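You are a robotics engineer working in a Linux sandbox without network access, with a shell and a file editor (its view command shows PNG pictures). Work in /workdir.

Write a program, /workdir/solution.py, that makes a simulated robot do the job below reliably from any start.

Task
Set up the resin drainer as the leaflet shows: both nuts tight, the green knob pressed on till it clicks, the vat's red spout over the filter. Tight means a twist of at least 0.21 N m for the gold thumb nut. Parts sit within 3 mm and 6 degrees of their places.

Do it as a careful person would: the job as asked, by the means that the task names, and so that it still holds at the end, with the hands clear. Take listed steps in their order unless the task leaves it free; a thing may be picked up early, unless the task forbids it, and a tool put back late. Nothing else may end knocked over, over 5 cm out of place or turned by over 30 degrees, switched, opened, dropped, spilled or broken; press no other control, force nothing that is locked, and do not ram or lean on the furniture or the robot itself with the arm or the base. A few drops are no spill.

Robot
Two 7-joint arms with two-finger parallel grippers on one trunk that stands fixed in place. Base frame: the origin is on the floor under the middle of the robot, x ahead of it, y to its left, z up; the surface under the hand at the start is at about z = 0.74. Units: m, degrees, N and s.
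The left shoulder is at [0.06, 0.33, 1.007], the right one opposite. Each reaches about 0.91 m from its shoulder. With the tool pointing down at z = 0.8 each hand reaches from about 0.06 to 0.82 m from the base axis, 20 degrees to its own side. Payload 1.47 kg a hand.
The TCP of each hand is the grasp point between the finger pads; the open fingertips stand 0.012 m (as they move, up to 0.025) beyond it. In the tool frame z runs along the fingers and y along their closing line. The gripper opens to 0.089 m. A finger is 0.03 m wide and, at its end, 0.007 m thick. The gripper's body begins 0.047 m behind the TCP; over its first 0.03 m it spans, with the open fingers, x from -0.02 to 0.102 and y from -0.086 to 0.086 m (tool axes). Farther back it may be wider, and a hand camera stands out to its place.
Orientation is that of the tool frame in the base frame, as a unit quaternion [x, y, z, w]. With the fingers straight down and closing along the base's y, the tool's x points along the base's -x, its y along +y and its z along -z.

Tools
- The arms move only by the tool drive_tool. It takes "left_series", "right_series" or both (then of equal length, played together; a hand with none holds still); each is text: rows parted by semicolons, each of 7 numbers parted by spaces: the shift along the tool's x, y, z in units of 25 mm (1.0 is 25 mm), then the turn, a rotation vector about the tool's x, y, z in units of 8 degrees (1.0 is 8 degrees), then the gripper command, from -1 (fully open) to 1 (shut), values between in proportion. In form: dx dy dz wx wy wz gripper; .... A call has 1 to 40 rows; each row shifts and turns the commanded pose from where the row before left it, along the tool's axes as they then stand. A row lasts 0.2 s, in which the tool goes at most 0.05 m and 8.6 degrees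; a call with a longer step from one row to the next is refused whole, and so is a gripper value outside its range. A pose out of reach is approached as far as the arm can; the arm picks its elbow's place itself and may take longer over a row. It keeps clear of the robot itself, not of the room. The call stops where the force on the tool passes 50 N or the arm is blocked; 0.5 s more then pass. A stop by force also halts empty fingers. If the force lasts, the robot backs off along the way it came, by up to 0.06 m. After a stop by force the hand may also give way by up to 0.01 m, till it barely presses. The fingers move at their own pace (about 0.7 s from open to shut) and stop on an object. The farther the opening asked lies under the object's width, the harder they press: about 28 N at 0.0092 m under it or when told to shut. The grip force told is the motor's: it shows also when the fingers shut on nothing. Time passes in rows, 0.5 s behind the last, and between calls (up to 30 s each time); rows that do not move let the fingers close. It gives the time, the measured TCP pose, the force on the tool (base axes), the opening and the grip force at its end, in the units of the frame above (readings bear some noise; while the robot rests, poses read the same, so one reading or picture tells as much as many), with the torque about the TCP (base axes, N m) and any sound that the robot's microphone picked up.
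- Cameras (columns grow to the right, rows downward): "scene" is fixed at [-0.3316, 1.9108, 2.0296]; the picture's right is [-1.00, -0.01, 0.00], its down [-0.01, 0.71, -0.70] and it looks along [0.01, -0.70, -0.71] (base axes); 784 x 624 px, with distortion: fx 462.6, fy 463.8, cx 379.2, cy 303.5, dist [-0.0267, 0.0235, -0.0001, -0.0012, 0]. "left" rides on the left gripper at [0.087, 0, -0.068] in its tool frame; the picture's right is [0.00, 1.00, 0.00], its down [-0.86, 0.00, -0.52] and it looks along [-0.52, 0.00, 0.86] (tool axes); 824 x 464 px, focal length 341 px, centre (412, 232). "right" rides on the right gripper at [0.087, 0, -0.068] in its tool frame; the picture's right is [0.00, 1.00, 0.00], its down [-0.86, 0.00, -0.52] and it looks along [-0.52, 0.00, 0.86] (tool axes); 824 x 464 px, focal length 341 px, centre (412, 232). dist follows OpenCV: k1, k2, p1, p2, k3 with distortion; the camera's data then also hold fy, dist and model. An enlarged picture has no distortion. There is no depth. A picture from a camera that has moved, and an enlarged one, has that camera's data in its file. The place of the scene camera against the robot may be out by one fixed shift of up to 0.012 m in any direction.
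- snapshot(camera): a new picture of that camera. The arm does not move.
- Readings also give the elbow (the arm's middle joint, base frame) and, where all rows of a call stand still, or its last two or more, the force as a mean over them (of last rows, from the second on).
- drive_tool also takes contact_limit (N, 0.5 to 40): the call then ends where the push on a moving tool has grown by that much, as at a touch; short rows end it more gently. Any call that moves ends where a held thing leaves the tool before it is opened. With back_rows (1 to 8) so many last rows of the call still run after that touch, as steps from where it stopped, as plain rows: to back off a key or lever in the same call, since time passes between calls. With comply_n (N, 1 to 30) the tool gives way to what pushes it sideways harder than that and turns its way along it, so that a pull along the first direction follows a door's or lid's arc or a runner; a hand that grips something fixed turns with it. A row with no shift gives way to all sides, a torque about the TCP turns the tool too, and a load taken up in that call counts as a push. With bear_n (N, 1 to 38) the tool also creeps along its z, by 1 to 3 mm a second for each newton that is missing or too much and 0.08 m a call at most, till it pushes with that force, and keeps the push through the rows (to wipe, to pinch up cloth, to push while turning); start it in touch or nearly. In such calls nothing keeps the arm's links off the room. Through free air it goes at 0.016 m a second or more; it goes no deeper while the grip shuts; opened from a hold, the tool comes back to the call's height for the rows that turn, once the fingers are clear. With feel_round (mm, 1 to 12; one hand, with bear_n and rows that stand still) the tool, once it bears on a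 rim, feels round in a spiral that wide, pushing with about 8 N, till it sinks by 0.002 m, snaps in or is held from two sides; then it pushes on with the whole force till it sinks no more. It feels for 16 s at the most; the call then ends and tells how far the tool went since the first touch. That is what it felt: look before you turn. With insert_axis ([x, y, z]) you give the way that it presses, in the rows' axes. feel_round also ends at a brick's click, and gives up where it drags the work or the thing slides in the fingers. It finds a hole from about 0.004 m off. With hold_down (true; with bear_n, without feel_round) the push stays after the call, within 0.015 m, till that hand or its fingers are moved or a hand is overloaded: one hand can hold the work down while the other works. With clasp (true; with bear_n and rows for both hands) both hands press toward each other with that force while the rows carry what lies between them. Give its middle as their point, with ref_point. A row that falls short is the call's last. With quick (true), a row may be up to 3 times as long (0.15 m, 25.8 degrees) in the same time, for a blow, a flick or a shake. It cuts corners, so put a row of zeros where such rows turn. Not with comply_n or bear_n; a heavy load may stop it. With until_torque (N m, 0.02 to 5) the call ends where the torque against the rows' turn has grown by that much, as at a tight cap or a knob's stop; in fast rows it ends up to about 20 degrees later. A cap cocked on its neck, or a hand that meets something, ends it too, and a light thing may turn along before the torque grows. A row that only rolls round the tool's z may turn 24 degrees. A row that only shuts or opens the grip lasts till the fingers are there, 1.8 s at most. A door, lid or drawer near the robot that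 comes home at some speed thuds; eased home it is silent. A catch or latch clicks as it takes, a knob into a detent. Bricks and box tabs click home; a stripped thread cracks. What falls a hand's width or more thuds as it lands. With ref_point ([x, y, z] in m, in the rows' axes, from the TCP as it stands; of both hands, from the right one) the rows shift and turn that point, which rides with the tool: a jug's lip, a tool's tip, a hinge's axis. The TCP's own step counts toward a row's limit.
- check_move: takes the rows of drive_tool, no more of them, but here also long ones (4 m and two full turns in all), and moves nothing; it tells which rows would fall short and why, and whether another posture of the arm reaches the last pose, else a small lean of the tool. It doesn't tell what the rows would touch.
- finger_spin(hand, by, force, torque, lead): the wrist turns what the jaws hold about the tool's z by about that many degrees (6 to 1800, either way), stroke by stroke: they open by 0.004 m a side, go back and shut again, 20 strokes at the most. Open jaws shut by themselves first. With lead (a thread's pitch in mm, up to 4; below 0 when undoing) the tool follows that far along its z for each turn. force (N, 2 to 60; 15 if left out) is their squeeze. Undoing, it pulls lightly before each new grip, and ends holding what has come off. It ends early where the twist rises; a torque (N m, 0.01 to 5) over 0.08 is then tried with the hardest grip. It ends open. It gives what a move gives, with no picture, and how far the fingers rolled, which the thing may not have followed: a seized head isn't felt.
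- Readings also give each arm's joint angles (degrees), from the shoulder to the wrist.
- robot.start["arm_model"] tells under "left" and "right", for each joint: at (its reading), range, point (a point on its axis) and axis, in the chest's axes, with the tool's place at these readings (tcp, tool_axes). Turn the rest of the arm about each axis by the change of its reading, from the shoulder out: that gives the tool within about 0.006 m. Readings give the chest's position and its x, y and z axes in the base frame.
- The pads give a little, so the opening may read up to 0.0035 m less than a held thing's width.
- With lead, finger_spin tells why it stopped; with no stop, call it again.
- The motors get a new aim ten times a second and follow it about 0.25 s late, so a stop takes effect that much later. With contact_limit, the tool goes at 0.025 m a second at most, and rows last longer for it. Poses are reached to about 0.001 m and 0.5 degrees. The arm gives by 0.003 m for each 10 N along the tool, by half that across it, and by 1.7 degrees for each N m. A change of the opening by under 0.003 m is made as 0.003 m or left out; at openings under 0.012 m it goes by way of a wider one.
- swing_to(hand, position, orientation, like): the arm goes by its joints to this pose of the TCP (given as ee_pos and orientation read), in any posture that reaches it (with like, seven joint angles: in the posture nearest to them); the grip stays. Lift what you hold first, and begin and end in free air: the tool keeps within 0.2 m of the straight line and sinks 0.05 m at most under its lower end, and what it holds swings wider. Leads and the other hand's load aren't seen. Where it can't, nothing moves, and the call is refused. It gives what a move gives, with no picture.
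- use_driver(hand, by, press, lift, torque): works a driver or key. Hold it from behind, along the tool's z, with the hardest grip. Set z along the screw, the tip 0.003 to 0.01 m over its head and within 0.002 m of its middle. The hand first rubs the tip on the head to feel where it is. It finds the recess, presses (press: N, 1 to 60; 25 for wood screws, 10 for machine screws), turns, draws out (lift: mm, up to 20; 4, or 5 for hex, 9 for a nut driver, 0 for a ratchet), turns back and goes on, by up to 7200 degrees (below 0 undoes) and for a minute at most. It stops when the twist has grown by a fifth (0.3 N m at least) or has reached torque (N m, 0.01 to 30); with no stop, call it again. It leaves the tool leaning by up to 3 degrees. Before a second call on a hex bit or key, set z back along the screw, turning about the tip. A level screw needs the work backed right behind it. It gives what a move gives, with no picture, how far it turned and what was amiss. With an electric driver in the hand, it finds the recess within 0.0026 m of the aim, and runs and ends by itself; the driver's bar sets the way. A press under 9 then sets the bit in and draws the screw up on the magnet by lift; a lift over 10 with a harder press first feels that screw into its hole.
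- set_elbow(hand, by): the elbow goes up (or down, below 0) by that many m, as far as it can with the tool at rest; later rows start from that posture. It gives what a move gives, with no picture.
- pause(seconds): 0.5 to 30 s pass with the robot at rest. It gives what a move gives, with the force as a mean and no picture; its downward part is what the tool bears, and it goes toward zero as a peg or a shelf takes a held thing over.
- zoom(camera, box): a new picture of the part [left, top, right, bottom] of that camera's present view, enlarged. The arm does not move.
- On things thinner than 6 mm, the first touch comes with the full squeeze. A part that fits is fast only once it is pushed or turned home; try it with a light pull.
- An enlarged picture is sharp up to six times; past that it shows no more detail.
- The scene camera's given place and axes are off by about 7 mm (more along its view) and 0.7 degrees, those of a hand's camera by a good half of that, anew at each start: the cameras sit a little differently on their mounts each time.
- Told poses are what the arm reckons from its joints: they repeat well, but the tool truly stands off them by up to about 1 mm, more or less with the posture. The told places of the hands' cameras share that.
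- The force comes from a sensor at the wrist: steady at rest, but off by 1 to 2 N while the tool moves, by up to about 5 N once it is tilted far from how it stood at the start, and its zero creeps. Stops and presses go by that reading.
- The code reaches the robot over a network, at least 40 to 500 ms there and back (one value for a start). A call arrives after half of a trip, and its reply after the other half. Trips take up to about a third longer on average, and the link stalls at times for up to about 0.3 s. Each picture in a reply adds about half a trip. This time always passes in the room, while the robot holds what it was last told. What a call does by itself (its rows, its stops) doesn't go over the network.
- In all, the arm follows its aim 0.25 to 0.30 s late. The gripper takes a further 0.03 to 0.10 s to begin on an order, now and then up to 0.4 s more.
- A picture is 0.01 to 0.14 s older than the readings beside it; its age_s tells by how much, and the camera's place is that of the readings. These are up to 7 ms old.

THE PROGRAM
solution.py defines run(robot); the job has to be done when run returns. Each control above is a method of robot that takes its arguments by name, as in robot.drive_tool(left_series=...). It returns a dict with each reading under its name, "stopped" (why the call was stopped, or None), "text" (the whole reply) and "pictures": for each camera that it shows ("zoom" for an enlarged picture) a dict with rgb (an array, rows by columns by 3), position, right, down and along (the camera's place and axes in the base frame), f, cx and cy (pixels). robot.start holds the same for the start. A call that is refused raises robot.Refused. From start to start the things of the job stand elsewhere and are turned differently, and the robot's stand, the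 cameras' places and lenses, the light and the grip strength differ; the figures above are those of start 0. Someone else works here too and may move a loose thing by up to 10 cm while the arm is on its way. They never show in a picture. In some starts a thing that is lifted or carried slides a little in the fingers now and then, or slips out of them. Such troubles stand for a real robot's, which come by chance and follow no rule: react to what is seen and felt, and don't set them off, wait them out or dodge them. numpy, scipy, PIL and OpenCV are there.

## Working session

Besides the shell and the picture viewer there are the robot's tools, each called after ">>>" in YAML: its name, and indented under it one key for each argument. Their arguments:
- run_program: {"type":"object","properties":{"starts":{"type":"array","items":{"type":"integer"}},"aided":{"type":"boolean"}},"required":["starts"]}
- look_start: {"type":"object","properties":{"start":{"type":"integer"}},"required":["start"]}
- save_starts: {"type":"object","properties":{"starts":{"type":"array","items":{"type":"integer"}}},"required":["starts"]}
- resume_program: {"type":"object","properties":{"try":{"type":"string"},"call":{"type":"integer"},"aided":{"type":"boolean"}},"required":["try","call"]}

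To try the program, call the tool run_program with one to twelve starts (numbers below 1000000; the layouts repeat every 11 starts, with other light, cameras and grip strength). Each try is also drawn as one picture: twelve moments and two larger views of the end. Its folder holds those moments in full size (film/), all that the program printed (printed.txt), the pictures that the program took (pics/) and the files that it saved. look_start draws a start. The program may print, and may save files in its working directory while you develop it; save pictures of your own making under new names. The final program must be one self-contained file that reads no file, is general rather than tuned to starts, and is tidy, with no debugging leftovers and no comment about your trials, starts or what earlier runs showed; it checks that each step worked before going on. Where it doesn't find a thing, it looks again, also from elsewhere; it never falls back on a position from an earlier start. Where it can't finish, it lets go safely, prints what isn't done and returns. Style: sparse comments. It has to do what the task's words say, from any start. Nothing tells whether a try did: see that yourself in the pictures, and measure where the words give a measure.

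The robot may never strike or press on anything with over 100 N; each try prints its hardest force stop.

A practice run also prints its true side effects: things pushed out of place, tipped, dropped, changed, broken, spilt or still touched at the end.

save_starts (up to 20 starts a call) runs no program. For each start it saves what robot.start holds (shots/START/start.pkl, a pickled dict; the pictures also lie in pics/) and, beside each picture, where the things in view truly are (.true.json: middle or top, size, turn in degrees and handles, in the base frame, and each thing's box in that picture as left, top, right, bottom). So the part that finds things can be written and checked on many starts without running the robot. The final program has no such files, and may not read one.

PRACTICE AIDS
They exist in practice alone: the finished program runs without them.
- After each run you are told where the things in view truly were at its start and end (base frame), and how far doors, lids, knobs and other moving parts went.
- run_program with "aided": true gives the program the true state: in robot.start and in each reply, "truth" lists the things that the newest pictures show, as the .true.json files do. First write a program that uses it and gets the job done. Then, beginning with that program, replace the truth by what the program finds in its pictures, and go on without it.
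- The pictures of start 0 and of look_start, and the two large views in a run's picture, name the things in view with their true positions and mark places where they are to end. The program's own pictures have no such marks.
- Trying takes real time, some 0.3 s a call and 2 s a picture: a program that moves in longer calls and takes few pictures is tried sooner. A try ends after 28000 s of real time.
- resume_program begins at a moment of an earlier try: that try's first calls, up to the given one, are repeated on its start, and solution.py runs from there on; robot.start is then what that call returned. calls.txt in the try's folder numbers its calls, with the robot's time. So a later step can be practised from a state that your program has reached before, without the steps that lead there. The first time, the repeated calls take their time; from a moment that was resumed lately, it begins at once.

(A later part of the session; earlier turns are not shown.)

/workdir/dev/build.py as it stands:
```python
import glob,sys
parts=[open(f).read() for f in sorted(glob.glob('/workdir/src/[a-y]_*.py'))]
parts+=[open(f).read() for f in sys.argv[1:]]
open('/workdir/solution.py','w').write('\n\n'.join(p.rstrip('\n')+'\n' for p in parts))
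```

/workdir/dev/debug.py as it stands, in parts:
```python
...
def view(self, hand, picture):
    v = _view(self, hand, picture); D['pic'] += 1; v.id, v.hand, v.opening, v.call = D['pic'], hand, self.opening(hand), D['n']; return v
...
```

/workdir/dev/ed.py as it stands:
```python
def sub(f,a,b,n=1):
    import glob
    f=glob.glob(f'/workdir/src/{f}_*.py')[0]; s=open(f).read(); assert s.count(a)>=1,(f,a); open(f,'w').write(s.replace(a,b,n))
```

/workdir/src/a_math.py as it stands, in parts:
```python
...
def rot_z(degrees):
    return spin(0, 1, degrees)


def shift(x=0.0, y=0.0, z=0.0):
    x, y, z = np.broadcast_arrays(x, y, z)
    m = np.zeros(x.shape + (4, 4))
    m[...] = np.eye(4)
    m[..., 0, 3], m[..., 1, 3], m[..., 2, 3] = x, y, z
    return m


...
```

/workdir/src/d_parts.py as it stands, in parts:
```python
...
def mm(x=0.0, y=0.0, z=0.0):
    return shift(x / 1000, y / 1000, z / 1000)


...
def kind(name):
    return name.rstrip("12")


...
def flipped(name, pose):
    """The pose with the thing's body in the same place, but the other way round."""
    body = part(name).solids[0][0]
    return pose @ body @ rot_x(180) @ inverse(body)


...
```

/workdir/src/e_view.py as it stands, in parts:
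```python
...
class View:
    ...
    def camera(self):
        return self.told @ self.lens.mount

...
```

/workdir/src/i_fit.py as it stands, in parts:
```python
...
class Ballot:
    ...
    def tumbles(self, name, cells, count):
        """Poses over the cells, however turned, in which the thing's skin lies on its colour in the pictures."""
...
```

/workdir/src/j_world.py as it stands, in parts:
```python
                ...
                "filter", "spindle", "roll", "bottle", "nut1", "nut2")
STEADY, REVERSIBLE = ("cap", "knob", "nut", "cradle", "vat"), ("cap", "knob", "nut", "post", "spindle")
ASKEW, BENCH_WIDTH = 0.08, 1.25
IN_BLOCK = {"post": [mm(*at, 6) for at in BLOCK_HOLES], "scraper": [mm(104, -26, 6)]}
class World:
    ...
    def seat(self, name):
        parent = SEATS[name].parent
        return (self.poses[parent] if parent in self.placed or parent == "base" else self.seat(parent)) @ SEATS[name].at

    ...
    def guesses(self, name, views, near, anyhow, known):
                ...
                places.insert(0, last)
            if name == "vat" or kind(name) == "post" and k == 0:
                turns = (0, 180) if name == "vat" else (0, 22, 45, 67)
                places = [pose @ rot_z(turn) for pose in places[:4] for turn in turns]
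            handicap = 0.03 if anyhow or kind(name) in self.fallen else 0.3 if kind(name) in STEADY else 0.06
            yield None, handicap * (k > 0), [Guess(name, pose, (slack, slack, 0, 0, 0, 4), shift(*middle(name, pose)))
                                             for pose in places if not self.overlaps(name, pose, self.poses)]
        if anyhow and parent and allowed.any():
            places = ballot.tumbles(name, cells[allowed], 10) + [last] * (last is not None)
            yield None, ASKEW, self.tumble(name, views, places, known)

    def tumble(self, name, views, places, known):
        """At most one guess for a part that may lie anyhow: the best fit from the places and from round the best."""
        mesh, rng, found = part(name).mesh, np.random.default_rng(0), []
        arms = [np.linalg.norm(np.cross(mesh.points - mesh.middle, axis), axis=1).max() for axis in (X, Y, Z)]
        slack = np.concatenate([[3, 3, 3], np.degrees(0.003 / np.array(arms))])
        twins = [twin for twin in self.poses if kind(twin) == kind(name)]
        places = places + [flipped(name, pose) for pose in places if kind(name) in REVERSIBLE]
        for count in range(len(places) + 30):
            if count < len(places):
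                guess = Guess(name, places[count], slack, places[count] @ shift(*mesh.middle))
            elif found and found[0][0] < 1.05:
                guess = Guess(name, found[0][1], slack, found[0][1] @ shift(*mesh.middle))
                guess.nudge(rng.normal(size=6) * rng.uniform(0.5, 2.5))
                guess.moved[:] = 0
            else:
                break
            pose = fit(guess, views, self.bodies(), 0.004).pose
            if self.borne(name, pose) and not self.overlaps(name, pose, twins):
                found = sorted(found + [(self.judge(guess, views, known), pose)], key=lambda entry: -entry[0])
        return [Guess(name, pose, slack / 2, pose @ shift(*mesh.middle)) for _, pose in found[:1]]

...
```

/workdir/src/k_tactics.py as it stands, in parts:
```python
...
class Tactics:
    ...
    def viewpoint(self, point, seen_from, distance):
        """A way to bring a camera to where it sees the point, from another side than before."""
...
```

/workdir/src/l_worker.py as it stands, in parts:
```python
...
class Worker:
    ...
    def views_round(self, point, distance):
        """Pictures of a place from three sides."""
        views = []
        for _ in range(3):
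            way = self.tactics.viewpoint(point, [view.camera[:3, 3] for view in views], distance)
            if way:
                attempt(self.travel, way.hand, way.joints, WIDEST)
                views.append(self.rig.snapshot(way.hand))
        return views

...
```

```bash
cd /workdir && cat src/d_parts.py; cat dev/t_find.py
```

```text
# ---------------------------------------------------------------- the kit

def box(dx, dy, low, high, at=(0, 0), corner=0.0, under=np.eye(4)):
    """A solid to keep clear of: (pose, half sizes and corner radius)."""
    return (under @ shift(at[0] / 1000, at[1] / 1000, (low + high) / 2000),
            np.array([dx / 2, dy / 2, (high - low) / 2, corner]) / 1000)


def drum(radius, low, high, at=(0, 0)):
    return box(2 * radius, 2 * radius, low, high, at, radius)


def mm(x=0.0, y=0.0, z=0.0):
    return shift(x / 1000, y / 1000, z / 1000)


class Grip:
    """A way to hold a part: the tool's pose in the part's frame once the fingers are shut on it."""

    def __init__(self, width, low, tilt, cost=0.0, at=np.eye(4), beyond=18.0):
        self.width, self.tilt = width / 1000, tilt
        self.wide, self.loose = min(self.width + 0.016, WIDEST), min(self.width + 0.01, WIDEST)
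        self.cost = cost + abs(tilt) / 30 + max(tilt, 0) / 90
        sin = np.sin(np.radians(tilt))
        tips = mm(beyond * sin, 0, low + 15 * abs(sin)) @ hand_down(0, tilt)
        self.pose = at @ tips @ shift(0, 0, -fingertip(self.width))


def grips(width, low, tilts, cost=0.0, **place):
    return [Grip(width, low, tilt, cost, **place) for tilt in tilts]


def shallow(width, low, cost=1.0, **place):
    """Grips that reach only just past the axis, for a part that lies on its side or stands far off."""
    return grips(width, low, (45, -45, 55, -55, 65, -65), cost, beyond=3, **place)


def flat(width, low, reach, cost):
    """Grips for a thin part that lies on its side: the leading corner of the fingers gets so far past its axis."""
    return [Grip(width, low, s * tilt, cost, beyond=(reach - 15 * np.cos(np.radians(tilt))) / np.sin(np.radians(tilt)))
            for tilt in (45, 65, 90) for s in (1, -1)]


def from_below(width, top):
    """The same for a part that lies on its head."""
    return shallow(width, 2, 2.0, at=mm(z=top) @ rot_x(180))


def all_round(width, z, at=np.eye(4)):
    """Grips from any side that reach just past a point on the axis, for a part that lies askew."""
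    return [Grip(width, -6, 0, 4.5, at @ mm(z=z) @ rot_y(turn)) for turn in range(0, 360, 20)]


class Part:
    """symmetry: how many turns about z look alike. rests: its poses on the bench, upright first."""

    def __init__(self, colours, pieces, solids, symmetry=1, holds=(), rests=()):
        mesh = (Mesh if solids else Wire)(*pieces)
        self.colours, self.mesh, self.solids = colours, mesh, solids
        self.symmetry, self.grips = symmetry, list(holds)
        self.round = symmetry > 4
        self.rests = [np.eye(4)]
        for turn in rests:
            x, y, _ = turn[:3, :3] @ mesh.middle
            self.rests.append(shift(-x, -y, -(mesh.points @ turn[2, :3]).min()) @ turn)
        self.skin, self.facing = mesh.scatter(160)


def hole(radius, z, at):
    return lathe((radius + 0.5, z), (radius, z), (radius, z - 3), at=at)


def socket(dx, dy, inner_x, inner_y, top, at):
    return stack((0, 0, 14), (dx, dy, 14), (dx, dy, top), (inner_x, inner_y, top), (inner_x, inner_y, 14), at=at)


def ring(outer, inner, top, at):
    return lathe((0, 14), (outer, 14), (outer, top), (inner, top), (inner, 14), at=at)


SLOT, PEG, BOTTLE_RING, SPINDLE_RING = (-118, -40), (-66, -56), (0, -40), (100, -40)
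SOCKETS = ((-92, 40), (92, 40))
BLOCK_HOLES = ((-85, 45), (-20, 45))
RAMP = mm(0, -60.0, 9.4) @ rot_x(25)
TUBE = lathe((17.4, 0), (28.8, 0), (28.8, 110), (17.4, 110), (17.4, 0))
ROUND = 24
BRIGHT = ("cap", "scraper", "funnel", "filter", "knob", "cradle")
TILTS = (0, 15, -15, 30, -30, 45, -45, -55, 65, -65, -78, 90, -90)
MILD, STEEP = TILTS[:7], (65, -65, 90, -90)
ON_SIDE, HEAD_DOWN = rot_y(-90), rot_y(180)

PARTS = {
    "base": Part(
        ("grey", "black"),
        [stack((0, 0, 0), (280, 160, 0), (280, 160, 11.5), (279.3, 159.3, 12.8), (277.5, 157.5, 13.7), (275, 155, 14),
               (0, 0, 14)),
         socket(16, 62, 4.7, 51.3, 41.6, SLOT), lathe((0, 14), (13, 14), (13, 22.8), (0, 22.8), at=PEG),
         ring(32, 29, 26, BOTTLE_RING), ring(30.1, 16.3, 30, SPINDLE_RING),
         *[socket(32, 32, 20.7, 20.7, 35.6, at) for at in SOCKETS]],
        [box(280, 160, 0, 14), box(16, 62, 12, 42, SLOT), drum(13, 12, 23, PEG), drum(32, 12, 26, BOTTLE_RING),
         drum(30, 12, 30, SPINDLE_RING), *[box(32, 32, 12, 36, at) for at in SOCKETS]]),
    "block": Part(
        ("wood", "cream"),
        [brick(250, 150, 0, 34), hole(28, 34, (15, -38)), hole(10.4, 34, (-80, -38)), hole(17, 34, (45, 45))],
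        [box(250, 150, 0, 34)]),
    "scraper": Part(
        ("orange", "red"),
        [stack((0, 0, 0), (4, 49.5, 0), (4, 49.5, 36.6), (4, 20.6, 56.3), (0, 0, 56.3)),
         bar((0, 0, 0, 56.3), (9.4, 18.2, 1, 56.3), (12.4, 21.2, 2.5, 58.3), (12.4, 21.2, 2.5, 121.8),
             (10.9, 19.7, 2, 123.2), (8.4, 17.2, 1, 123.8), (0, 0, 0, 123.8))],
        [box(4, 50, 0, 54), box(12, 21, 54, 124)], 2,
        grips(12.6, 84, TILTS, at=rot_z(90)) + grips(21.2, 84, MILD, 1.5)
        + flat(21.2, 64, 3.3, 1.5) + flat(21.2, 88, 1.5, 3)
        + all_round(21.2, 90) + all_round(12.6, 90, rot_z(90)), [ON_SIDE]),
    "cap": Part(
        ("red", "pink"), [lathe((0, 16), (14.2, 16), (14.2, 0), (16.5, 0), (16.5, 18.2), (0, 18.2))],
        [drum(16.5, 0, 18.2)], ROUND,
        grips(33, 3.5, TILTS) + shallow(33, 2) + from_below(33, 18.2) + all_round(33, 9), [ON_SIDE, HEAD_DOWN]),
    "spindle": Part(
        ("wood",), [lathe((0, 0), (16, 0), (16, 127.8), (13.1, 132), (6, 132), (6, 140.6), (4.5, 143), (0, 143))],
        [drum(16, 0, 132), drum(6, 132, 143)], ROUND,
        grips(32, 88, TILTS, beyond=12) + shallow(32, 72) + grips(32, 58, STEEP, 1, beyond=7) + all_round(32, 50),
        [ON_SIDE]),
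    "bottle": Part(
        ("black", "white"),
        [lathe((0, 0), (27.1, 0), (27.1, 69.6), (13.6, 79.8), (13.6, 100), (10.1, 100), (10.1, 60))],
        [drum(27, 0, 72), drum(20, 72, 78), drum(13.5, 78, 100)], ROUND,
        grips(54, 42, TILTS) + grips(27, 82, TILTS, 0.8) + shallow(27, 81) + all_round(54, 35), [ON_SIDE]),
    "funnel": Part(
        ("blue",),
        [lathe((7.4, 9), (7.4, 0), (9.4, 0), (9.4, 17.8), (15, 17.8), (15, 20.9), (11.7, 20.9), (30, 45), (30, 55),
               (27.6, 55), (27.6, 46), (7.4, 20.5), (7.4, 9))],
        [drum(9, 0, 18), drum(15, 18, 27), drum(21, 27, 34), drum(26, 34, 40), drum(30, 40, 55)], ROUND,
        grips(60, 38, TILTS) + shallow(60, 33) + grips(30, -10, (65, -65), 1, beyond=5)
        + from_below(60, 55) + all_round(60, 50), [mm(z=-1.2) @ rot_y(-65), HEAD_DOWN, ON_SIDE]),
    "roll": Part(
        ("white",), [TUBE], [drum(29, 0, 110)], ROUND,
        grips(58, 72, TILTS) + grips(58, 42, STEEP, 1) + shallow(58, 72) + all_round(58, 45), [ON_SIDE]),
    "knob": Part(
        ("lime",), [lathe((0, 11), (6.2, 11), (6.2, 0), (21, 0), (21, 10.8), (19, 16), (10, 18), (0, 18.7))],
        [drum(21, 0, 18)], ROUND,
        grips(42, 3, TILTS) + shallow(42, 2) + from_below(42, 18.7) + all_round(42, 6), [HEAD_DOWN, ON_SIDE]),
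    "filter": Part(
        ("pink",),
        [lathe((0, 0), (10, 0), (24, 18), (27, 18), (27, 27), (30.1, 27), (30.1, 38.2), (24.2, 38.2), (24.2, 18.5),
               (0, 5))],
        [drum(18, 0, 10), drum(27, 10, 27), drum(30, 27, 38)], ROUND,
        grips(60, 29, TILTS) + shallow(60, 24) + from_below(60, 38.2) + all_round(60, 32.5),
        [rot_y(-47), HEAD_DOWN, ON_SIDE]),
    "post": Part(
        ("wood", "grey", "black"),
        [brick(19.4, 19.4, 0, 161.7), lathe((0, 161.7), (3.8, 161.7), (3.8, 181), (3, 183), (0, 183), sides=18)],
        [box(20, 20, 0, 162), drum(4, 162, 184)], 4,
        grips(20, 126, TILTS, beyond=7) + flat(20, 85, 6.7, 1) + all_round(20, 70)
        + [grip for low in (-5, 35, 135) for grip in flat(20, low, 4, 4)], [ON_SIDE]),
    "cradle": Part(
        ("yellow",),
        [brick(214, 36, 0, 7.6)] + [piece for s in (1, -1) for piece in (
            hole(4.7, 7.6, (s * 92, 0)), brick(4.8, 26.8, 7.6, 55, (s * 49.5, 0)),
            slab([(-60, 0), (45, 0), (45, 58.3), (-60, 9.4)], s * 28.5, 13),
            slab([(-74, 0), (-60, 0), (-60, 9.4), (-65.9, 22), (-74, 18.7)], s * 28.5, 13))],
        [box(214, 36, 0, 8)] + [solid for s in (1, -1) for solid in (
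            box(5, 27, 0, 55, (s * 49.5, 0)), box(13, 14, 0, 22, (s * 28.5, -67)),
            box(13, 35, 0, 25, (s * 28.5, -42.5)), box(13, 35, 0, 42, (s * 28.5, -7.5)),
            box(13, 35, 0, 58, (s * 28.5, 27.5)))], 1,
        [grip for s in (1, -1) for width, low, x, y, cost in (
            (70, 14, 0, 32, 0), (70, 4, 0, -35, 1), (13, 22, 28.5, 32, 1.5), (13, 22, -28.5, 32, 1.5))
         for grip in grips(width, low, -s * np.sign(y) * np.array([0, 15, 30, 45, 55]), cost,
                           at=mm(x, y) @ rot_z(90 * s), beyond=0)]
        + [grip for yaw in (0, 180) for grip in grips(36, 2.5, (0,), 1.0, at=rot_z(yaw))]
        + [grip for yaw in (90, 270) for y, z in ((33, 28), (-40, 9))
           for grip in all_round(70, z, mm(0, y) @ rot_z(yaw))],
        [rot_x(-90), rot_x(176.8)]),
    "nut": Part(
        ("wood", "yellow", "orange"),
        [lathe((4, 0), (8.4, 0), (8.4, 4.6), (13.8, 4.6), (13.8, 14.5), (4, 14.5), (4, 0))],
        [drum(14, 0, 14.5)], ROUND,
        grips(27.3, 5, TILTS) + shallow(27.3, 2) + from_below(27.3, 14.5) + all_round(27.3, 9.5), [ON_SIDE, HEAD_DOWN]),
    "vat": Part(
        ("black", "grey"),
        [stack((0, 0, 0), (91.8, 140, 0), (91.8, 140, 27.7), (68.2, 116.2, 27.7), (68.2, 116.2, 3.3), (0, 0, 3.3)),
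         brick(26, 13, 15, 17.6, (0, -76.5))],
        [box(92, 140, 0, 3.3), box(26, 13, 12, 22, (0, -76.5))]
        + [solid for s in (1, -1) for solid in (box(12, 140, 0, 27, (s * 40, 0)), box(92, 12, 0, 27, (0, s * 64)))], 1,
        [grip for yaw in (0, 180) for grip in grips(12, 7, MILD, 0.5, at=mm(0, 64) @ rot_z(yaw), beyond=12)]
        + [grip for yaw in (90, 270) for s in (1, -1) for y, cost in ((30, 0.2), (0, 0), (-30, 0.2)) for grip in grips(
            12, 7, (0, 25, -25, 45, -45, 55, -55), cost, at=mm(s * 40, y) @ rot_z(yaw), beyond=0)],
        [HEAD_DOWN]),
    "leaflet": Part(
        ("white",), [slab([(-100, 2), (-98, 2), (50, 260), (48, 260)], 0, 421)],
        [box(430, 20, 0, 308, under=mm(0, -97) @ rot_x(-29.5)), box(430, 200, 0, 25), box(430, 130, 0, 140, (0, 35))]),
    "fingers": Part(
        ("black",),
        [np.array(line) * [1, s, 1] for s in (1, -1) for line in (
            [(-14.4, 44.45, -25), (-14.4, 44.45, 10.9), (13, 44.45, 10.9)],
            [(14.25, 47, 11.4), (14.25, 52.4, 11.4), (14.25, 52.4, 0)], [(12.2, 55.2, -4), (12.2, 55.2, -23)])], []),
}


class Seat:
    """A part's place on its parent, how deep it goes in (mm), and its play there (mm and degrees)."""

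    def __init__(self, parent, at, depth, play):
        self.parent, self.at, self.depth, self.play = parent, at, depth / 1000, play


SEATS = {
    "cap": Seat("base", mm(*PEG, 14), 9, (1, 1, 0.5, 0.5, 0.5, 0)),
    "scraper": Seat("base", mm(*SLOT, 14), 28, (0.5, 0.7, 0.5, 1.5, 1.5, 1)),
    "bottle": Seat("base", mm(*BOTTLE_RING, 14), 12, (1, 1, 0, 0, 0, 0)),
    "spindle": Seat("base", mm(*SPINDLE_RING, 14), 16, (0.4, 0.4, 0, 0.6, 0.6, 0)),
    "funnel": Seat("bottle", mm(z=82), 18, (1, 1, 0.3, 0.7, 0.7, 0)),
    "roll": Seat("spindle", mm(z=16), 127, (1, 1, 0.3, 0.4, 0.4, 0)),
    "filter": Seat("funnel", mm(z=28), 27, (0.7, 0.7, 0.3, 0.7, 0.7, 0)),
    "knob": Seat("spindle", mm(z=132.2), 11, (1, 1, 0.5, 0, 0, 0)),
    "post1": Seat("base", mm(*SOCKETS[0], 14), 22, (0.3, 0.3, 0, 0.8, 0.8, 1.2)),
    "post2": Seat("base", mm(*SOCKETS[1], 14), 22, (0.3, 0.3, 0, 0.8, 0.8, 1.2)),
    "cradle": Seat("base", mm(0, 40, 176), 21, (2, 2, 0.5, 0.8, 0.3, 1.2)),
    "nut1": Seat("cradle", mm(-92, 0, 7.7), 14, (1, 1, 0.5, 0, 0, 0)),
    "nut2": Seat("cradle", mm(92, 0, 7.7), 14, (1, 1, 0.5, 0, 0, 0)),
    "vat": Seat("cradle", RAMP @ mm(0, 70, 0), 25, (1, 2, 0.4, 0.4, 0.4, 1)),
}
STUD, THREAD, LEAD, SPOUT = np.array([0, 0, 0.183]), 0.008, 0.00125, np.array([0, -0.0765, 0.018])


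def kind(name):
    return name.rstrip("12")


def part(name):
    return PARTS[kind(name)]


@functools.cache
def squashed_roll(width):
    return Mesh(TUBE * [1, min(1.0, width / 57.6), 1])


def stable_rests(name):
    """The ways to set a part down on the bench; the scraper does not stand by itself."""
    return part(name).rests[1:] if name == "scraper" else part(name).rests


def alike(name, pose):
    """All poses of the thing that come to the same."""
    count = part(name).symmetry
    return pose @ rot_z(np.arange(count) * 360 / count)


def alike_within(name, a, b, distance):
    """Whether two poses of the thing differ by less than distance at every point."""
    skin = part(name).skin
    return np.linalg.norm(apply(alike(name, a), skin) - apply(b, skin), axis=2).max(1).min() < distance


def flipped(name, pose):
    """The pose with the thing's body in the same place, but the other way round."""
    body = part(name).solids[0][0]
    return pose @ body @ rot_x(180) @ inverse(body)


def middle(name, pose):
    return apply(pose, part(name).mesh.middle[None])[0]


def span(name, pose):
    """The heights of the thing's lowest and highest points."""
    heights = apply(pose, part(name).mesh.points)[:, 2]
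    return heights.min(), heights.max()


def skin_balls(name, pose):
    return np.column_stack([apply(pose, part(name).skin), np.full(len(part(name).skin), 0.002)])


# t_find.py RUNS [names] [-v]: replay the three-view searches of runs
exec(open('/workdir/dev/load.py').read())
import re
np.set_printoptions(precision=1)
JD=[]; _j=World.judge; _g=World.guesses
def guesses(self,*a):
    JD.clear()
    for c,h,g in _g(self,*a): JD.append(0); yield c,h,g
def judge(self,g,*v):
    r=_j(self,g,*v)
    if JD: JD[-1]=max(JD[-1],round(float(r),2))
    return r
World.guesses,World.judge=guesses,judge
def cases(run):
    """(name, view ids, near or None) for each search's first three views, and the close views if they follow"""
    folder=f"/workdir/runs/{run.replace('_','_start')}"; M=rmeta(run); ids=sorted(int(f.split('/v')[-1][:3]) for f in glob.glob(folder+'/v*_search.jpg'))
    n=0; out=[]; name=None; seen={}
    for l in open(folder+'/log.txt'):
        m=re.search(r'#(\d+)',l)
        if m: n=int(m[1])
        m=re.search(r'> search ==== (\w+)',l)
        if m: name,n0=m[1],n
        elif name and '< find' in l:
            vs=[k for k in ids if n0<M[k]['call']<=n+1]; n0=n+1
            if vs: out.append((name,vs))
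        elif re.search(r'> (install|screw|press|finish|put_away|insert)',l): name=None
    return M,out
def world_of(d,name):
    w=World(); w.poses={k:v for k,v in d['poses'].items() if k!=name}; w.placed=set(d['placed'])-{name}; w.on=dict(d['on']); w.low,w.high=d['low'],d['high']; return w
def truth_of(M,vs,name,w):
    ts=[t for k in vs for t in M[k]['truth'] if NAMES.get(t['name'])==kind(name)]
    ts=[t for t in ts if not any(kind(n)==kind(name) and np.linalg.norm(middle(n,p)-t['centre'])<0.012 for n,p in w.poses.items())]
    return ts[-1] if ts else None
if __name__=='__main__':
    only=[a for a in sys.argv[1:] if a[0].isalpha()]; most=int(([a[2:] for a in sys.argv if a[:2]=='-n'] or [4])[0])
    for run in [a for a in sys.argv[1:] if a[0].isdigit()]:
        M,cs=cases(run); count={}
        for name,vs in cs:
            if only and kind(name) not in only: continue
            d=M[vs[0]]; w=world_of(d,name); t=truth_of(M,vs,name,w); key=(name,t and tuple(np.round(t['centre'],2))); count[key]=count.get(key,0)+1
            if count[key]>most: continue
            views=[rview(run,k) for k in vs]; near=None
            if len(vs)<=3:
                A=sum(np.eye(3)-np.outer(v.camera[:3,2],v.camera[:3,2]) for v in views); near=np.linalg.lstsq(A,sum((np.eye(3)-np.outer(v.camera[:3,2],v.camera[:3,2]))@v.camera[:3,3] for v in views),rcond=None)[0]
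            w.lost[name]=shift(0.1,0.8,0.74); t0=time.process_time(); s=w.find(name,views,near,0.3,True)
            e=(middle(name,w.poses[name])-t['centre'])*1000 if t and s else None
            bad=(t is not None and (e is None or np.abs(e).max()>3.5 or min(abs(lean(w.poses[name])-t['tilt']),abs(180-lean(w.poses[name])-t['tilt'])+999*(name!='roll'))>5 or s<0.8)) or (t is None and s>0.6)
            if bad or '-v' in sys.argv: print('BAD' if bad else '   ',run,name,f'v{vs[0]}+{len(vs)}',f'{s:.2f}',w.on.get(name) or '','ASKEW'*bool(w.askew.get(name)),JD,e if t else 'unseen',t and s and f"tilt {lean(w.poses[name]):.0f}/{t['tilt']}",f'{time.process_time()-t0:.0f}s',flush=True)
            count['n']=count.get('n',0)+1
        print(run,count.get('n'),'cases')
```

```bash
cd /workdir && cat src/i_fit.py | sed -n 130,256p; cat dev/ed.py
```

```text
    thing, own, bench = part(name), [[]], [[]]
    for view in views:
        eye = view.eye(pose)
        points = apply(pose, thing.skin[((eye - thing.skin) * thing.facing).sum(1) > 0.3 * np.linalg.norm(eye)])
        uv, depth = view.project(points)
        uv = uv[view.inside(uv, 1) & (depth > 0.03) & ~view.hidden(points, others)]
        where = tuple(uv.round().astype(int).T[::-1])
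        own.append(view.colour(thing.colours, where))
        bench.append(view.colour(("bench",), where))
    own, bench = np.concatenate(own), np.concatenate(bench)
    return (own.mean(), bench.mean(), len(own)) if len(own) else (0.0, 0.0, 0)


def spout_shows(pose, views, others):
    """Whether there is red where the vat, lying so, has its spout: from 0 to 1."""
    points = apply(pose, SPOUT + np.mgrid[-0.009:0.009:5j, -0.003:0.003:3j, 0:0:1j].reshape(3, -1).T)
    red = [0.0]
    for view in views:
        uv = view.project(points)[0]
        uv = uv[view.inside(uv, 1) & ~view.hidden(points, others + [(PARTS["vat"].mesh, pose)])]
        if len(uv) > 5:
            red.append(view.colour(("red", "pink", "orange"), tuple(uv.round().astype(int).T[::-1])).mean())
    return min(1.0, 2 * max(red))


# ---------------------------------------------------------------- finding things by their colour

CORNER, CELL, CELLS = np.array([0.1, -0.9]), 0.005, (210, 360)


class Ballot:
    """The pictures' votes on where in space a colour is, known things left out. For a shiny thing edges vote, too."""

    def __init__(self, views, colours, known, shiny=False):
        self.views, self.sheets = views, []
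        for view in views:
            valid = 1 - view.cover(view.screens, view.arm)
            for name, pose in known.items():
                thing = part(name)
                if view.faces(thing.mesh, pose):
                    confusing = name == "leaflet" or set(thing.colours) <= set(colours)
                    valid *= 1 - view.cover([(thing.mesh, pose)]) * (1 if confusing else view.colour(thing.colours))
            vote = 0.65 * view.colour(colours) + 0.35 * (1 - view.colour(("bench",))) * (colours != ("bench",))
            if shiny:
                gradient = cv2.morphologyEx(view.tone, cv2.MORPH_GRADIENT, np.ones((3, 3), np.uint8))
                steep = np.linalg.norm(gradient, axis=2)
                vote = np.maximum(vote, cv2.GaussianBlur(np.clip(steep / 0.7 - 0.6, 0, 1), (0, 0), 3))
            self.sheets.append(np.dstack([vote * valid, valid]))

    def level(self, z):
        votes = sum(view.plan(sheet, z, CORNER, CELL, CELLS) for view, sheet in zip(self.views, self.sheets))
        return (votes[..., 0] / (votes[..., 1] + 0.4)).astype(np.float32)

    def candidates(self, name, rest, allowed, count):
        """The places where the thing's shape, resting so, holds most votes: (score, pose)."""
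        thing = part(name)
        points = apply(rest, thing.mesh.points)
        low, high, upright = points[:, 2].min(), points[:, 2].max(), abs(rest[2, 2]) > 0.999
        if kind(name) == "post" and upright:
            low = 0.84 * high  # below that its sides mirror the bench
        layers = int(np.clip((high - low) / 0.012, 2, 5))
        heights = low + (np.arange(layers) + 0.5) / layers * (high - low)
        half = int(np.hypot(*points[:, :2].T).max() / CELL) + 5
        grid = np.mgrid[-half:half + 1, -half:half + 1].reshape(2, -1).T * CELL
        solid = Obstacle(thing.solids, rest)
        gaps = np.array([solid.gaps(np.column_stack([grid, np.full(len(grid), z), np.zeros(len(grid))])[:, None])
                         for z in heights]).reshape(layers, 2 * half + 1, -1)
        body = (gaps < 0.001).astype(np.float32)
        around = cv2.floodFill((gaps.min(0) < 0.004).astype(np.uint8), None, (0, 0), 2)[1] == 2
        halo = around & (gaps.min(0) < 0.018)
        kernels = (body / body.sum() - halo / halo.sum() / layers).astype(np.float32)
        levels = [self.level(BENCH + z) for z in heights]
        yaws = [0] if thing.round and upright else np.arange(0, 360, 7.5 if half > 20 else 15)
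        scores = np.array([allowed * sum(
            cv2.filter2D(level, -1, cv2.warpAffine(kernel, cv2.getRotationMatrix2D((half, half), yaw, 1), kernel.shape))
            for level, kernel in zip(levels, kernels)) for yaw in yaws])
        found = []
        for _ in range(count):
            k, i, j = np.unravel_index(scores.argmax(), scores.shape)
            found.append((scores[k, i, j], shift(*CORNER + np.array([i, j]) * CELL, BENCH) @ rot_z(yaws[k]) @ rest))
            near, similar = max(4, half // 3), np.abs(wrap(np.array(yaws) - yaws[k])) < 50
            scores[similar, max(i - near, 0):i + near, max(j - near, 0):j + near] = 0
        return found

    def tumbles(self, name, cells, count):
        """Poses over the cells, however turned, in which the thing's skin lies on its colour in the pictures."""
        mesh, rng = part(name).mesh, np.random.default_rng(0)
        maps = [np.log(cv2.GaussianBlur(sheet[..., 0] + 0.18 * (1 - sheet[..., 1]) + 0.1, (0, 0), 1.0) / 0.35)
                for sheet in self.sheets]

        def votes(points, normals=None):
            total = 0.0
            for view, image in zip(self.views, maps):
                uv, depth = view.project(points)
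                at = np.clip(uv + 0.5, 0, view.size - 1).astype(int)
                vote = image[at[..., 1], at[..., 0]] * (view.inside(uv) & (depth > 0.03))
                if normals is not None:
                    vote = vote * np.abs(normals @ unit(points[:, 0] - view.camera[:3, 3])[..., None])[..., 0]
                total = total + vote
            return total

        grid = np.concatenate([loop(cells, BENCH + z) for z in np.arange(0.005, 0.25, 0.008)])
        odds = votes(grid)
        odds = np.exp(2.5 * np.minimum(odds - np.sort(odds)[-min(60, len(odds))], 0))
        skin, size = part(name).skin[::2] - mesh.middle, 2400
        turns = Rotation.random(size, random_state=0).as_matrix()
        centres = grid[rng.choice(len(grid), size, p=odds / odds.sum())]
        centres = centres - 0.6 * np.einsum("nij,nj->ni", turns, skin[rng.integers(len(skin), size=size)])
        scores = np.full(size, -np.inf)
        for _ in range(70):
            stride = np.exp(rng.uniform(np.log(0.0006), np.log(0.012), (len(scores), 1)))
            nudge = rng.normal(size=centres.shape) * 1.5 * stride / mesh.radius
            turned = Rotation.from_rotvec(nudge).as_matrix() @ turns
            moved = centres + rng.normal(size=centres.shape) * stride
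            points = skin @ turned.transpose(0, 2, 1)
            moved[:, 2] = np.maximum(moved[:, 2], BENCH - points[..., 2].min(1))
            new = votes(points + moved[:, None], part(name).facing[::2] @ turned.transpose(0, 2, 1)).mean(1)
            better = new > scores
            turns[better], centres[better], scores[better] = turned[better], moved[better], new[better]
            keep = np.argsort(-scores)[:max(400, int(0.94 * len(scores)))]
            turns, centres, scores = turns[keep], centres[keep], scores[keep]
        found = []
        for centre, turn in zip(centres, turns):
            pose = frame(centre, turn) @ shift(*-mesh.middle)
            if len(found) < count and not any(alike_within(name, pose, known, 0.3 * mesh.radius) for known in found):
                found.append(pose)
        return found
def sub(f,a,b,n=1):
    import glob
    f=glob.glob(f'/workdir/src/{f}_*.py')[0]; s=open(f).read(); assert s.count(a)>=1,(f,a); open(f,'w').write(s.replace(a,b,n))
```

```bash
cd /workdir && export OMP_NUM_THREADS=1 && python3 dev/build.py dev/debug.py && time python3 dev/t_find.py 040_97 vat -v -n8
```

```text
BAD 040_97 vat v1+7 0.32 cradle  [0.32, 0.11, 0, 0.23, 0.25, 0.16, 0.41, 0.4] [-16.4   6.1 -10.5] tilt 25/26 9s
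BAD 040_97 vat v7+8 0.32 cradle  [0.32, 0.31, 0, 0.08, 0.18, 0.13, 0.36, 0.37] [-13.5   9.4 -10.3] tilt 25/26 10s
BAD 040_97 vat v14+8 0.43 cradle  [0.43, 0.19, 0, 0.18, 0.16, 0.15, 0.29, 0.3] [-14.9   5.3 -10.4] tilt 27/26 10s
BAD 040_97 vat v21+8 0.41 cradle  [0.41, 0.11, 0, 0, 0.13, 0.12, 0.43, 0.41] [-15.7   6.8 -11.2] tilt 27/26 8s
BAD 040_97 vat v29+3 0.51  ASKEW [0.44, 0.09, 0.17, 0.17, 0.22, 0, 0.59, 0.59] [-1.4  2.8 -8.5] tilt 15/26 8s
BAD 040_97 vat v33+3 0.40  ASKEW [0.3, 0.06, 0.18, 0.13, 0.18, 0, 0.5, 0.48] [-30.3 -55.7 -66.2] tilt 117/36 8s
BAD 040_97 vat v36+7 0.50 cradle  [0.5, 0.18, 0, 0, 0.23, 0.13, 0.42, 0.42] [-15.7   6.4  -7.4] tilt 26/36 8s
BAD 040_97 vat v43+3 0.45 cradle  [0.45, 0.28, 0.05, 0.25, 0.27, 0, 0.43, 0.43] [-18.4   8.7  -5.1] tilt 23/36 7s
BAD 040_97 vat v45+4 0.35 cradle  [0.35, 0.28, 0.22, 0.12, 0.13, 0.09, 0.22, 0.22] [-17.9   8.7  -7. ] tilt 26/36 8s
    040_97 vat v49+3 0.84  ASKEW [0.46, 0.1, 0.14, 0.16, 0.14, 0.12, 0.93, 0.92] [ 0.7  0.1 -0.2] tilt 36/36 8s
BAD 040_97 vat v53+3 0.43 cradle  [0.43, 0.04, 0.04, 0.17, 0.15, 0, 0, 0] [-17.1  10.3  -5.9] tilt 29/37 6s
BAD 040_97 vat v56+3 0.62  ASKEW [0.43, 0.12, 0.16, 0.18, 0.18, 0.08, 0.76, 0.7] [ 0.2 -0.5 -0.2] tilt 143/37 8s
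BAD 040_97 vat v60+3 0.44 cradle  [0.44, 0, 0, 0, 0, 0, 0, 0] [-17.3   9.9  -6.7] tilt 28/38 3s
BAD 040_97 vat v67+3 0.43  ASKEW [0.28, 0.12, 0.27, 0.2, 0.28, 0, 0.52, 0.51] [ 19.7 -83.9 -99.8] tilt 91/43 8s
BAD 040_97 vat v70+3 0.41 cradle  [0.41, 0.11, 0.13, 0.13, 0.19, 0.11, 0.43, 0.43] [-21.6  -4.9  -6.5] tilt 26/43 8s
BAD 040_97 vat v74+3 0.39   [0.36, 0.05, 0.18, 0.36, 0.42, 0, 0, 0] [  11.3   30.4 -207.2] tilt 180/43 5s
BAD 040_97 vat v77+3 0.00   [0, 0, 0, 0, 0, 0.09, 0.25, 0.26] None 0.0 5s
BAD 040_97 vat v80+7 0.40 cradle  [0.4, 0.14, 0, 0.16, 0.2, 0.12, 0.28, 0.28] [-23.3  -8.4 -12.3] tilt 26/43 9s
BAD 040_97 vat v87+3 0.42 cradle  [0.42, 0.29, 0.06, 0.18, 0.22, 0, 0.43, 0.42] [-27.1  -4.   -7.4] tilt 25/43 7s
BAD 040_97 vat v91+3 0.35 cradle  [0.35, 0.14, 0.15, 0.19, 0.2, 0.17, 0.41, 0.4] [-24.5  -3.7 -11. ] tilt 25/43 7s
BAD 040_97 vat v94+3 0.41 cradle  [0.41, 0.3, 0.22, 0.22, 0.19, 0.1, 0.41, 0.39] [-20.5  -3.3  -7.5] tilt 25/43 7s
040_97 21 cases
real	2m42.402s
user	2m39.362s
sys	0m1.435s
```

```bash
cd /workdir && export OMP_NUM_THREADS=1 && cp -r src bak/src_0200 && python3 - <<'E'
exec(open('dev/ed.py').read())
sub('d','''def middle(name, pose):''','''def lookalikes(name, pose):
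    """The other poses in which the thing would fill nearly the same space."""
    if name == "vat":
        return [pose @ mm(z=14) @ turn(180) @ mm(z=-14) for turn in (rot_x, rot_y, rot_z)]
    return [flipped(name, pose)] * (kind(name) in REVERSIBLE)


def middle(name, pose):''')
sub('d','''BRIGHT = ("cap", "scraper", "funnel", "filter", "knob", "cradle")
''','''BRIGHT = ("cap", "scraper", "funnel", "filter", "knob", "cradle")
STEADY, REVERSIBLE = ("cap", "knob", "nut", "cradle", "vat"), ("cap", "knob", "nut", "post", "spindle")
''')
sub('j','''STEADY, REVERSIBLE = ("cap", "knob", "nut", "cradle", "vat"), ("cap", "knob", "nut", "post", "spindle")
''','')
sub('j','''        places = places + [flipped(name, pose) for pose in places if kind(name) in REVERSIBLE]
''','''        places = places + [turned for pose in places for turned in lookalikes(name, pose)]
''')
sub('j','''            places = ballot.tumbles(name, cells[allowed], 10) + [last] * (last is not None)
''','''            places = ballot.tumbles(name, cells[allowed], 10) + [last] * (last is not None)
            if name == "vat" and parent in self.placed:
                places += list(shift(0, 0, 0.01) @ self.seat(name) @ rot_z([-30, -15, 15, 30]))
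''')
sub('l','''            way = self.tactics.viewpoint(point, [view.camera[:3, 3] for view in views], distance)
''','''            eyes = [view.camera[:3, 3] for view in views]
            way = self.tactics.viewpoint(point, eyes, distance) or self.tactics.viewpoint(point, eyes, distance + 0.15)
''')
E
python3 dev/build.py dev/debug.py && time python3 dev/t_find.py 040_97 vat -v -n8
```

```text
BAD 040_97 vat v1+7 0.32 cradle  [0.32, 0.11, 0, 0.23, 0.25, 0.16, 0.41, 0.4] [-16.4   6.1 -10.5] tilt 25/26 11s
BAD 040_97 vat v7+8 0.34  ASKEW [0.32, 0.31, 0, 0.08, 0.18, 0.13, 0.42, 0.42] [-297.3 -254.4 -188.7] tilt 89/26 11s
BAD 040_97 vat v14+8 0.43 cradle  [0.43, 0.19, 0, 0.18, 0.16, 0.15, 0.44, 0.44] [-14.9   5.3 -10.4] tilt 27/26 14s
BAD 040_97 vat v21+8 0.47  ASKEW [0.41, 0.11, 0, 0, 0.13, 0.12, 0.56, 0.55] [-23.8   5.6   3.9] tilt 151/26 10s
    040_97 vat v29+3 0.93  ASKEW [0.44, 0.09, 0.17, 0.17, 0.22, 0, 1.03, 1.01] [ 1.1 -0.5  0.4] tilt 26/26 9s
BAD 040_97 vat v33+3 0.40  ASKEW [0.3, 0.06, 0.18, 0.13, 0.18, 0, 0.5, 0.48] [-30.3 -55.7 -66.2] tilt 117/36 10s
BAD 040_97 vat v36+7 0.54  ASKEW [0.5, 0.18, 0, 0, 0.23, 0.13, 0.62, 0.62] [-2.  -2.1 -0.5] tilt 21/36 11s
BAD 040_97 vat v43+3 0.45 cradle  [0.45, 0.28, 0.05, 0.25, 0.27, 0, 0.49, 0.49] [-18.4   8.7  -5.1] tilt 23/36 9s
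BAD 040_97 vat v45+4 0.40  ASKEW [0.35, 0.28, 0.22, 0.12, 0.13, 0.09, 0.45, 0.48] [ 1.6 -0.7  0.4] tilt 31/36 11s
    040_97 vat v49+3 0.83  ASKEW [0.46, 0.1, 0.14, 0.16, 0.14, 0.12, 0.93, 0.91] [ 0.7  0.1 -0.1] tilt 36/36 8s
BAD 040_97 vat v53+3 0.43 cradle  [0.43, 0.04, 0.04, 0.17, 0.15, 0, 0.42, 0.4] [-17.1  10.3  -5.9] tilt 29/37 11s
    040_97 vat v56+3 0.83  ASKEW [0.43, 0.12, 0.16, 0.18, 0.18, 0.08, 0.94, 0.91] [ 0.2 -0.4 -0.1] tilt 37/37 11s
BAD 040_97 vat v60+3 0.44 cradle  [0.44, 0, 0, 0, 0, 0, 0.42, 0.42] [-17.3   9.9  -6.7] tilt 28/38 7s
BAD 040_97 vat v67+3 0.37  ASKEW [0.28, 0.12, 0.27, 0.2, 0.28, 0, 0.45, 0.45] [ 33.1 -38.8 -48. ] tilt 85/43 8s
BAD 040_97 vat v70+3 0.44  ASKEW [0.41, 0.11, 0.13, 0.13, 0.19, 0.11, 0.54, 0.52] [ 3.   1.8 -3.5] tilt 25/43 7s
BAD 040_97 vat v74+3 0.45  ASKEW [0.36, 0.05, 0.18, 0.36, 0.42, 0, 0.57, 0.53] [-3.1 -8.8 -1.5] tilt 24/43 7s
BAD 040_97 vat v77+3 0.00   [0, 0, 0, 0, 0, 0.09, 0.26, 0.26] None 0.0 7s
BAD 040_97 vat v80+7 0.40 cradle  [0.4, 0.14, 0, 0.16, 0.2, 0.12, 0.37, 0.38] [-23.3  -8.4 -12.3] tilt 26/43 11s
BAD 040_97 vat v87+3 0.42 cradle  [0.42, 0.29, 0.06, 0.18, 0.22, 0, 0.43, 0.42] [-27.1  -4.   -7.4] tilt 25/43 9s
BAD 040_97 vat v91+3 0.42  ASKEW [0.35, 0.14, 0.15, 0.19, 0.2, 0.17, 0.51, 0.5] [ 23.4  47.7 -51.8] tilt 113/43 9s
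BAD 040_97 vat v94+3 0.41 cradle  [0.41, 0.3, 0.22, 0.22, 0.19, 0.1, 0.41, 0.39] [-20.5  -3.3  -7.5] tilt 25/43 9s
040_97 21 cases
real	3m26.412s
user	3m24.498s
sys	0m1.190s
```

```bash
cd /workdir && python3 dev/mkresume.py 038_97 244 "vat=[0.513,-0.059,0.74]"; python3 dev/build.py dev/debug.py dev/resume.py; cat dev/resume.py | cut -c1-200 | tail -20
```

```text
call 762
S = {'poses': {'leaflet': [[-0.020820904500083087, 0.9997832214714343, 0.0, 0.9101352018166788], [-0.9997832214714345, -0.020820904500083087, 0.0, -0.462458142942887], [0.0, 0.0, 1.0000000000000004, 0

_init = Rig.__init__
def init(self, robot):
    for k, v in S['model'].items(): robot.start.setdefault(k, v)
    _init(self, robot)
Rig.__init__ = init
def survey(self):
    w = self.world; D['job'] = self; w.poses = {a: np.array(b) for a, b in S['poses'].items()}; w.placed = set(S['placed']); w.on = S['on']; w.low, w.high = np.array(S['low']), np.array(S['high'])
    for h, (a, b) in S['lens'].items(): self.rig.lens[h].mount, self.rig.lens[h].green = np.array(a), np.array(b, 'f4')
    for n, p in S['lost'].items(): w.drop(n, shift(*p))
    self.fast = {n for n in FASTENED if n in w.placed}; self.tactics.choose_parking()
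Job.survey = survey
```

>>> resume_program:
  try: "038_start97"
  call: 759
  aided: true

```text
start 97: the program ran to its end; ended at 1402 s after 71 calls; force stops 0; side effects: none; picture: runs/041_start97/film.png
truly, at the start (base frame, m): drainer base middle [0.467, -0.081, 0.761], turned -15.0 degrees; square post middle [0.69, 0.281, 0.837], turned -81.0 degrees; square post middle [0.699, 0.217, 0.837], turned -81.0 degrees; small brown bottle middle [0.693, -0.062, 0.79], turned -166.0 degrees; blue funnel middle [0.728, 0.358, 0.767], turned -107.0 degrees; pink filter middle [0.478, 0.262, 0.759], turned -49.0 degrees; yellow cradle middle [0.427, -0.365, 0.769], turned -148.0 degrees; small black vat middle [0.702, -0.391, 0.754], turned -14.0 degrees; orange scraper middle [0.644, 0.084, 0.808], turned -81.0 degrees; red bottle top middle [0.495, 0.132, 0.749], turned 94.0 degrees; wooden spindle middle [0.769, -0.007, 0.812], turned -22.0 degrees; short paper roll middle [0.831, 0.334, 0.795], turned -174.0 degrees; gold thumb nut middle [0.651, -0.245, 0.747], turned -28.0 degrees; gold thumb nut middle [0.589, -0.616, 0.747], turned 64.0 degrees; green knob middle [0.818, 0.101, 0.749], turned 89.0 degrees; wooden parts block middle [0.659, 0.185, 0.757], turned -81.0 degrees
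truly, at the end (base frame, m): drainer base middle [0.467, -0.081, 0.761], turned -15.0 degrees; square post middle [0.389, -0.018, 0.845], turned -107.0 degrees; square post middle [0.567, -0.066, 0.845], turned -107.0 degrees; small brown bottle middle [0.457, -0.119, 0.804], turned 120.0 degrees; blue funnel middle [0.457, -0.119, 0.863], turned 180.0 degrees; pink filter middle [0.457, -0.12, 0.883], turned -124.0 degrees; yellow cradle middle [0.475, -0.056, 0.945], turned -15.0 degrees; small black vat middle [0.476, -0.05, 0.966], turned -14.0 degrees; orange scraper middle [0.344, -0.088, 0.816], turned 165.0 degrees; red bottle top middle [0.388, -0.118, 0.763], turned 31.0 degrees; short paper roll middle [0.554, -0.145, 0.825], turned 130.0 degrees; gold thumb nut middle [0.389, -0.018, 0.931], turned -22.0 degrees; gold thumb nut middle [0.567, -0.066, 0.931], turned -139.0 degrees; green knob middle [0.554, -0.145, 0.896], turned -36.0 degrees
1402 The drainer is set up.
```

```bash
cd /workdir && python3 dev/build.py && python3 /tmp/unused.py; awk 'length>120' solution.py | wc -l; wc -l solution.py; grep -n "truth\|open(\|pickle\|imwrite\|\.save" solution.py; grep -n "#" solution.py | cut -c1-140; sed -n 1,25p solution.py; python3 -c "import ast;ast.parse(open('solution.py').read())"; cp solution.py bak/solution_clean_1.py
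```

```text
unused ['run']
facing {'eye'}
0
2733 solution.py
42:# ---------------------------------------------------------------- frames
126:# ---------------------------------------------------------------- arm kinematics
213:# ---------------------------------------------------------------- shapes (built in mm, kept in m)
319:# ---------------------------------------------------------------- the kit
602:# ---------------------------------------------------------------- pictures and edge fitting
604:# Each colour is a stretch in (log R/G, log B/G), counted from the bench's green.
809:# ---------------------------------------------------------------- clearance
882:# ---------------------------------------------------------------- planning
1123:# ---------------------------------------------------------------- the robot
1251:# ---------------------------------------------------------------- fitting shapes to pictures
1405:# ---------------------------------------------------------------- finding things by their colour
1439:            low = 0.84 * high  # below that its sides mirror the bench
1509:# ---------------------------------------------------------------- what stands where
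1536:        # A large part that was dropped may have lodged on top of the drainer.
1836:# ---------------------------------------------------------------- which hand, which grip, by way of where
2045:# ---------------------------------------------------------------- looking, taking and putting
2051:# The cradle goes down with one end higher, so that its holes find their studs one at a time.
2054:# These are held by a rim that is too short for the pads to square.
2381:            # Only a nut that is upside down slips over the thread.
2478:# ---------------------------------------------------------------- the job
2481:# What has to be fastened, and what can't be taken out any more once it is.
"""Sets up the resin drainer, in the order of its leaflet.

The hand cameras find each thing by fitting its shape to the pictures. Grips and arm routes are planned round what was
found. Each part is watched in the fingers, felt into its seat and looked at there; one that is moved or slips out is
looked for and fetched again. A pose is a 4 x 4 matrix in the base frame.
"""
import collections
import functools
import itertools

import cv2
import numpy as np
from scipy.sparse.csgraph import dijkstra
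from scipy.spatial.transform import Rotation

HANDS = ("left", "right")
X, Y, Z = np.eye(3)
BENCH = 0.74
WIDEST = 0.0888
EYE, GAZE = np.array([0.087, 0.0, -0.068]), np.array([-0.52, 0.0, 0.86])


class Trouble(Exception):
    """A step went wrong; the caller looks again and retries."""
```

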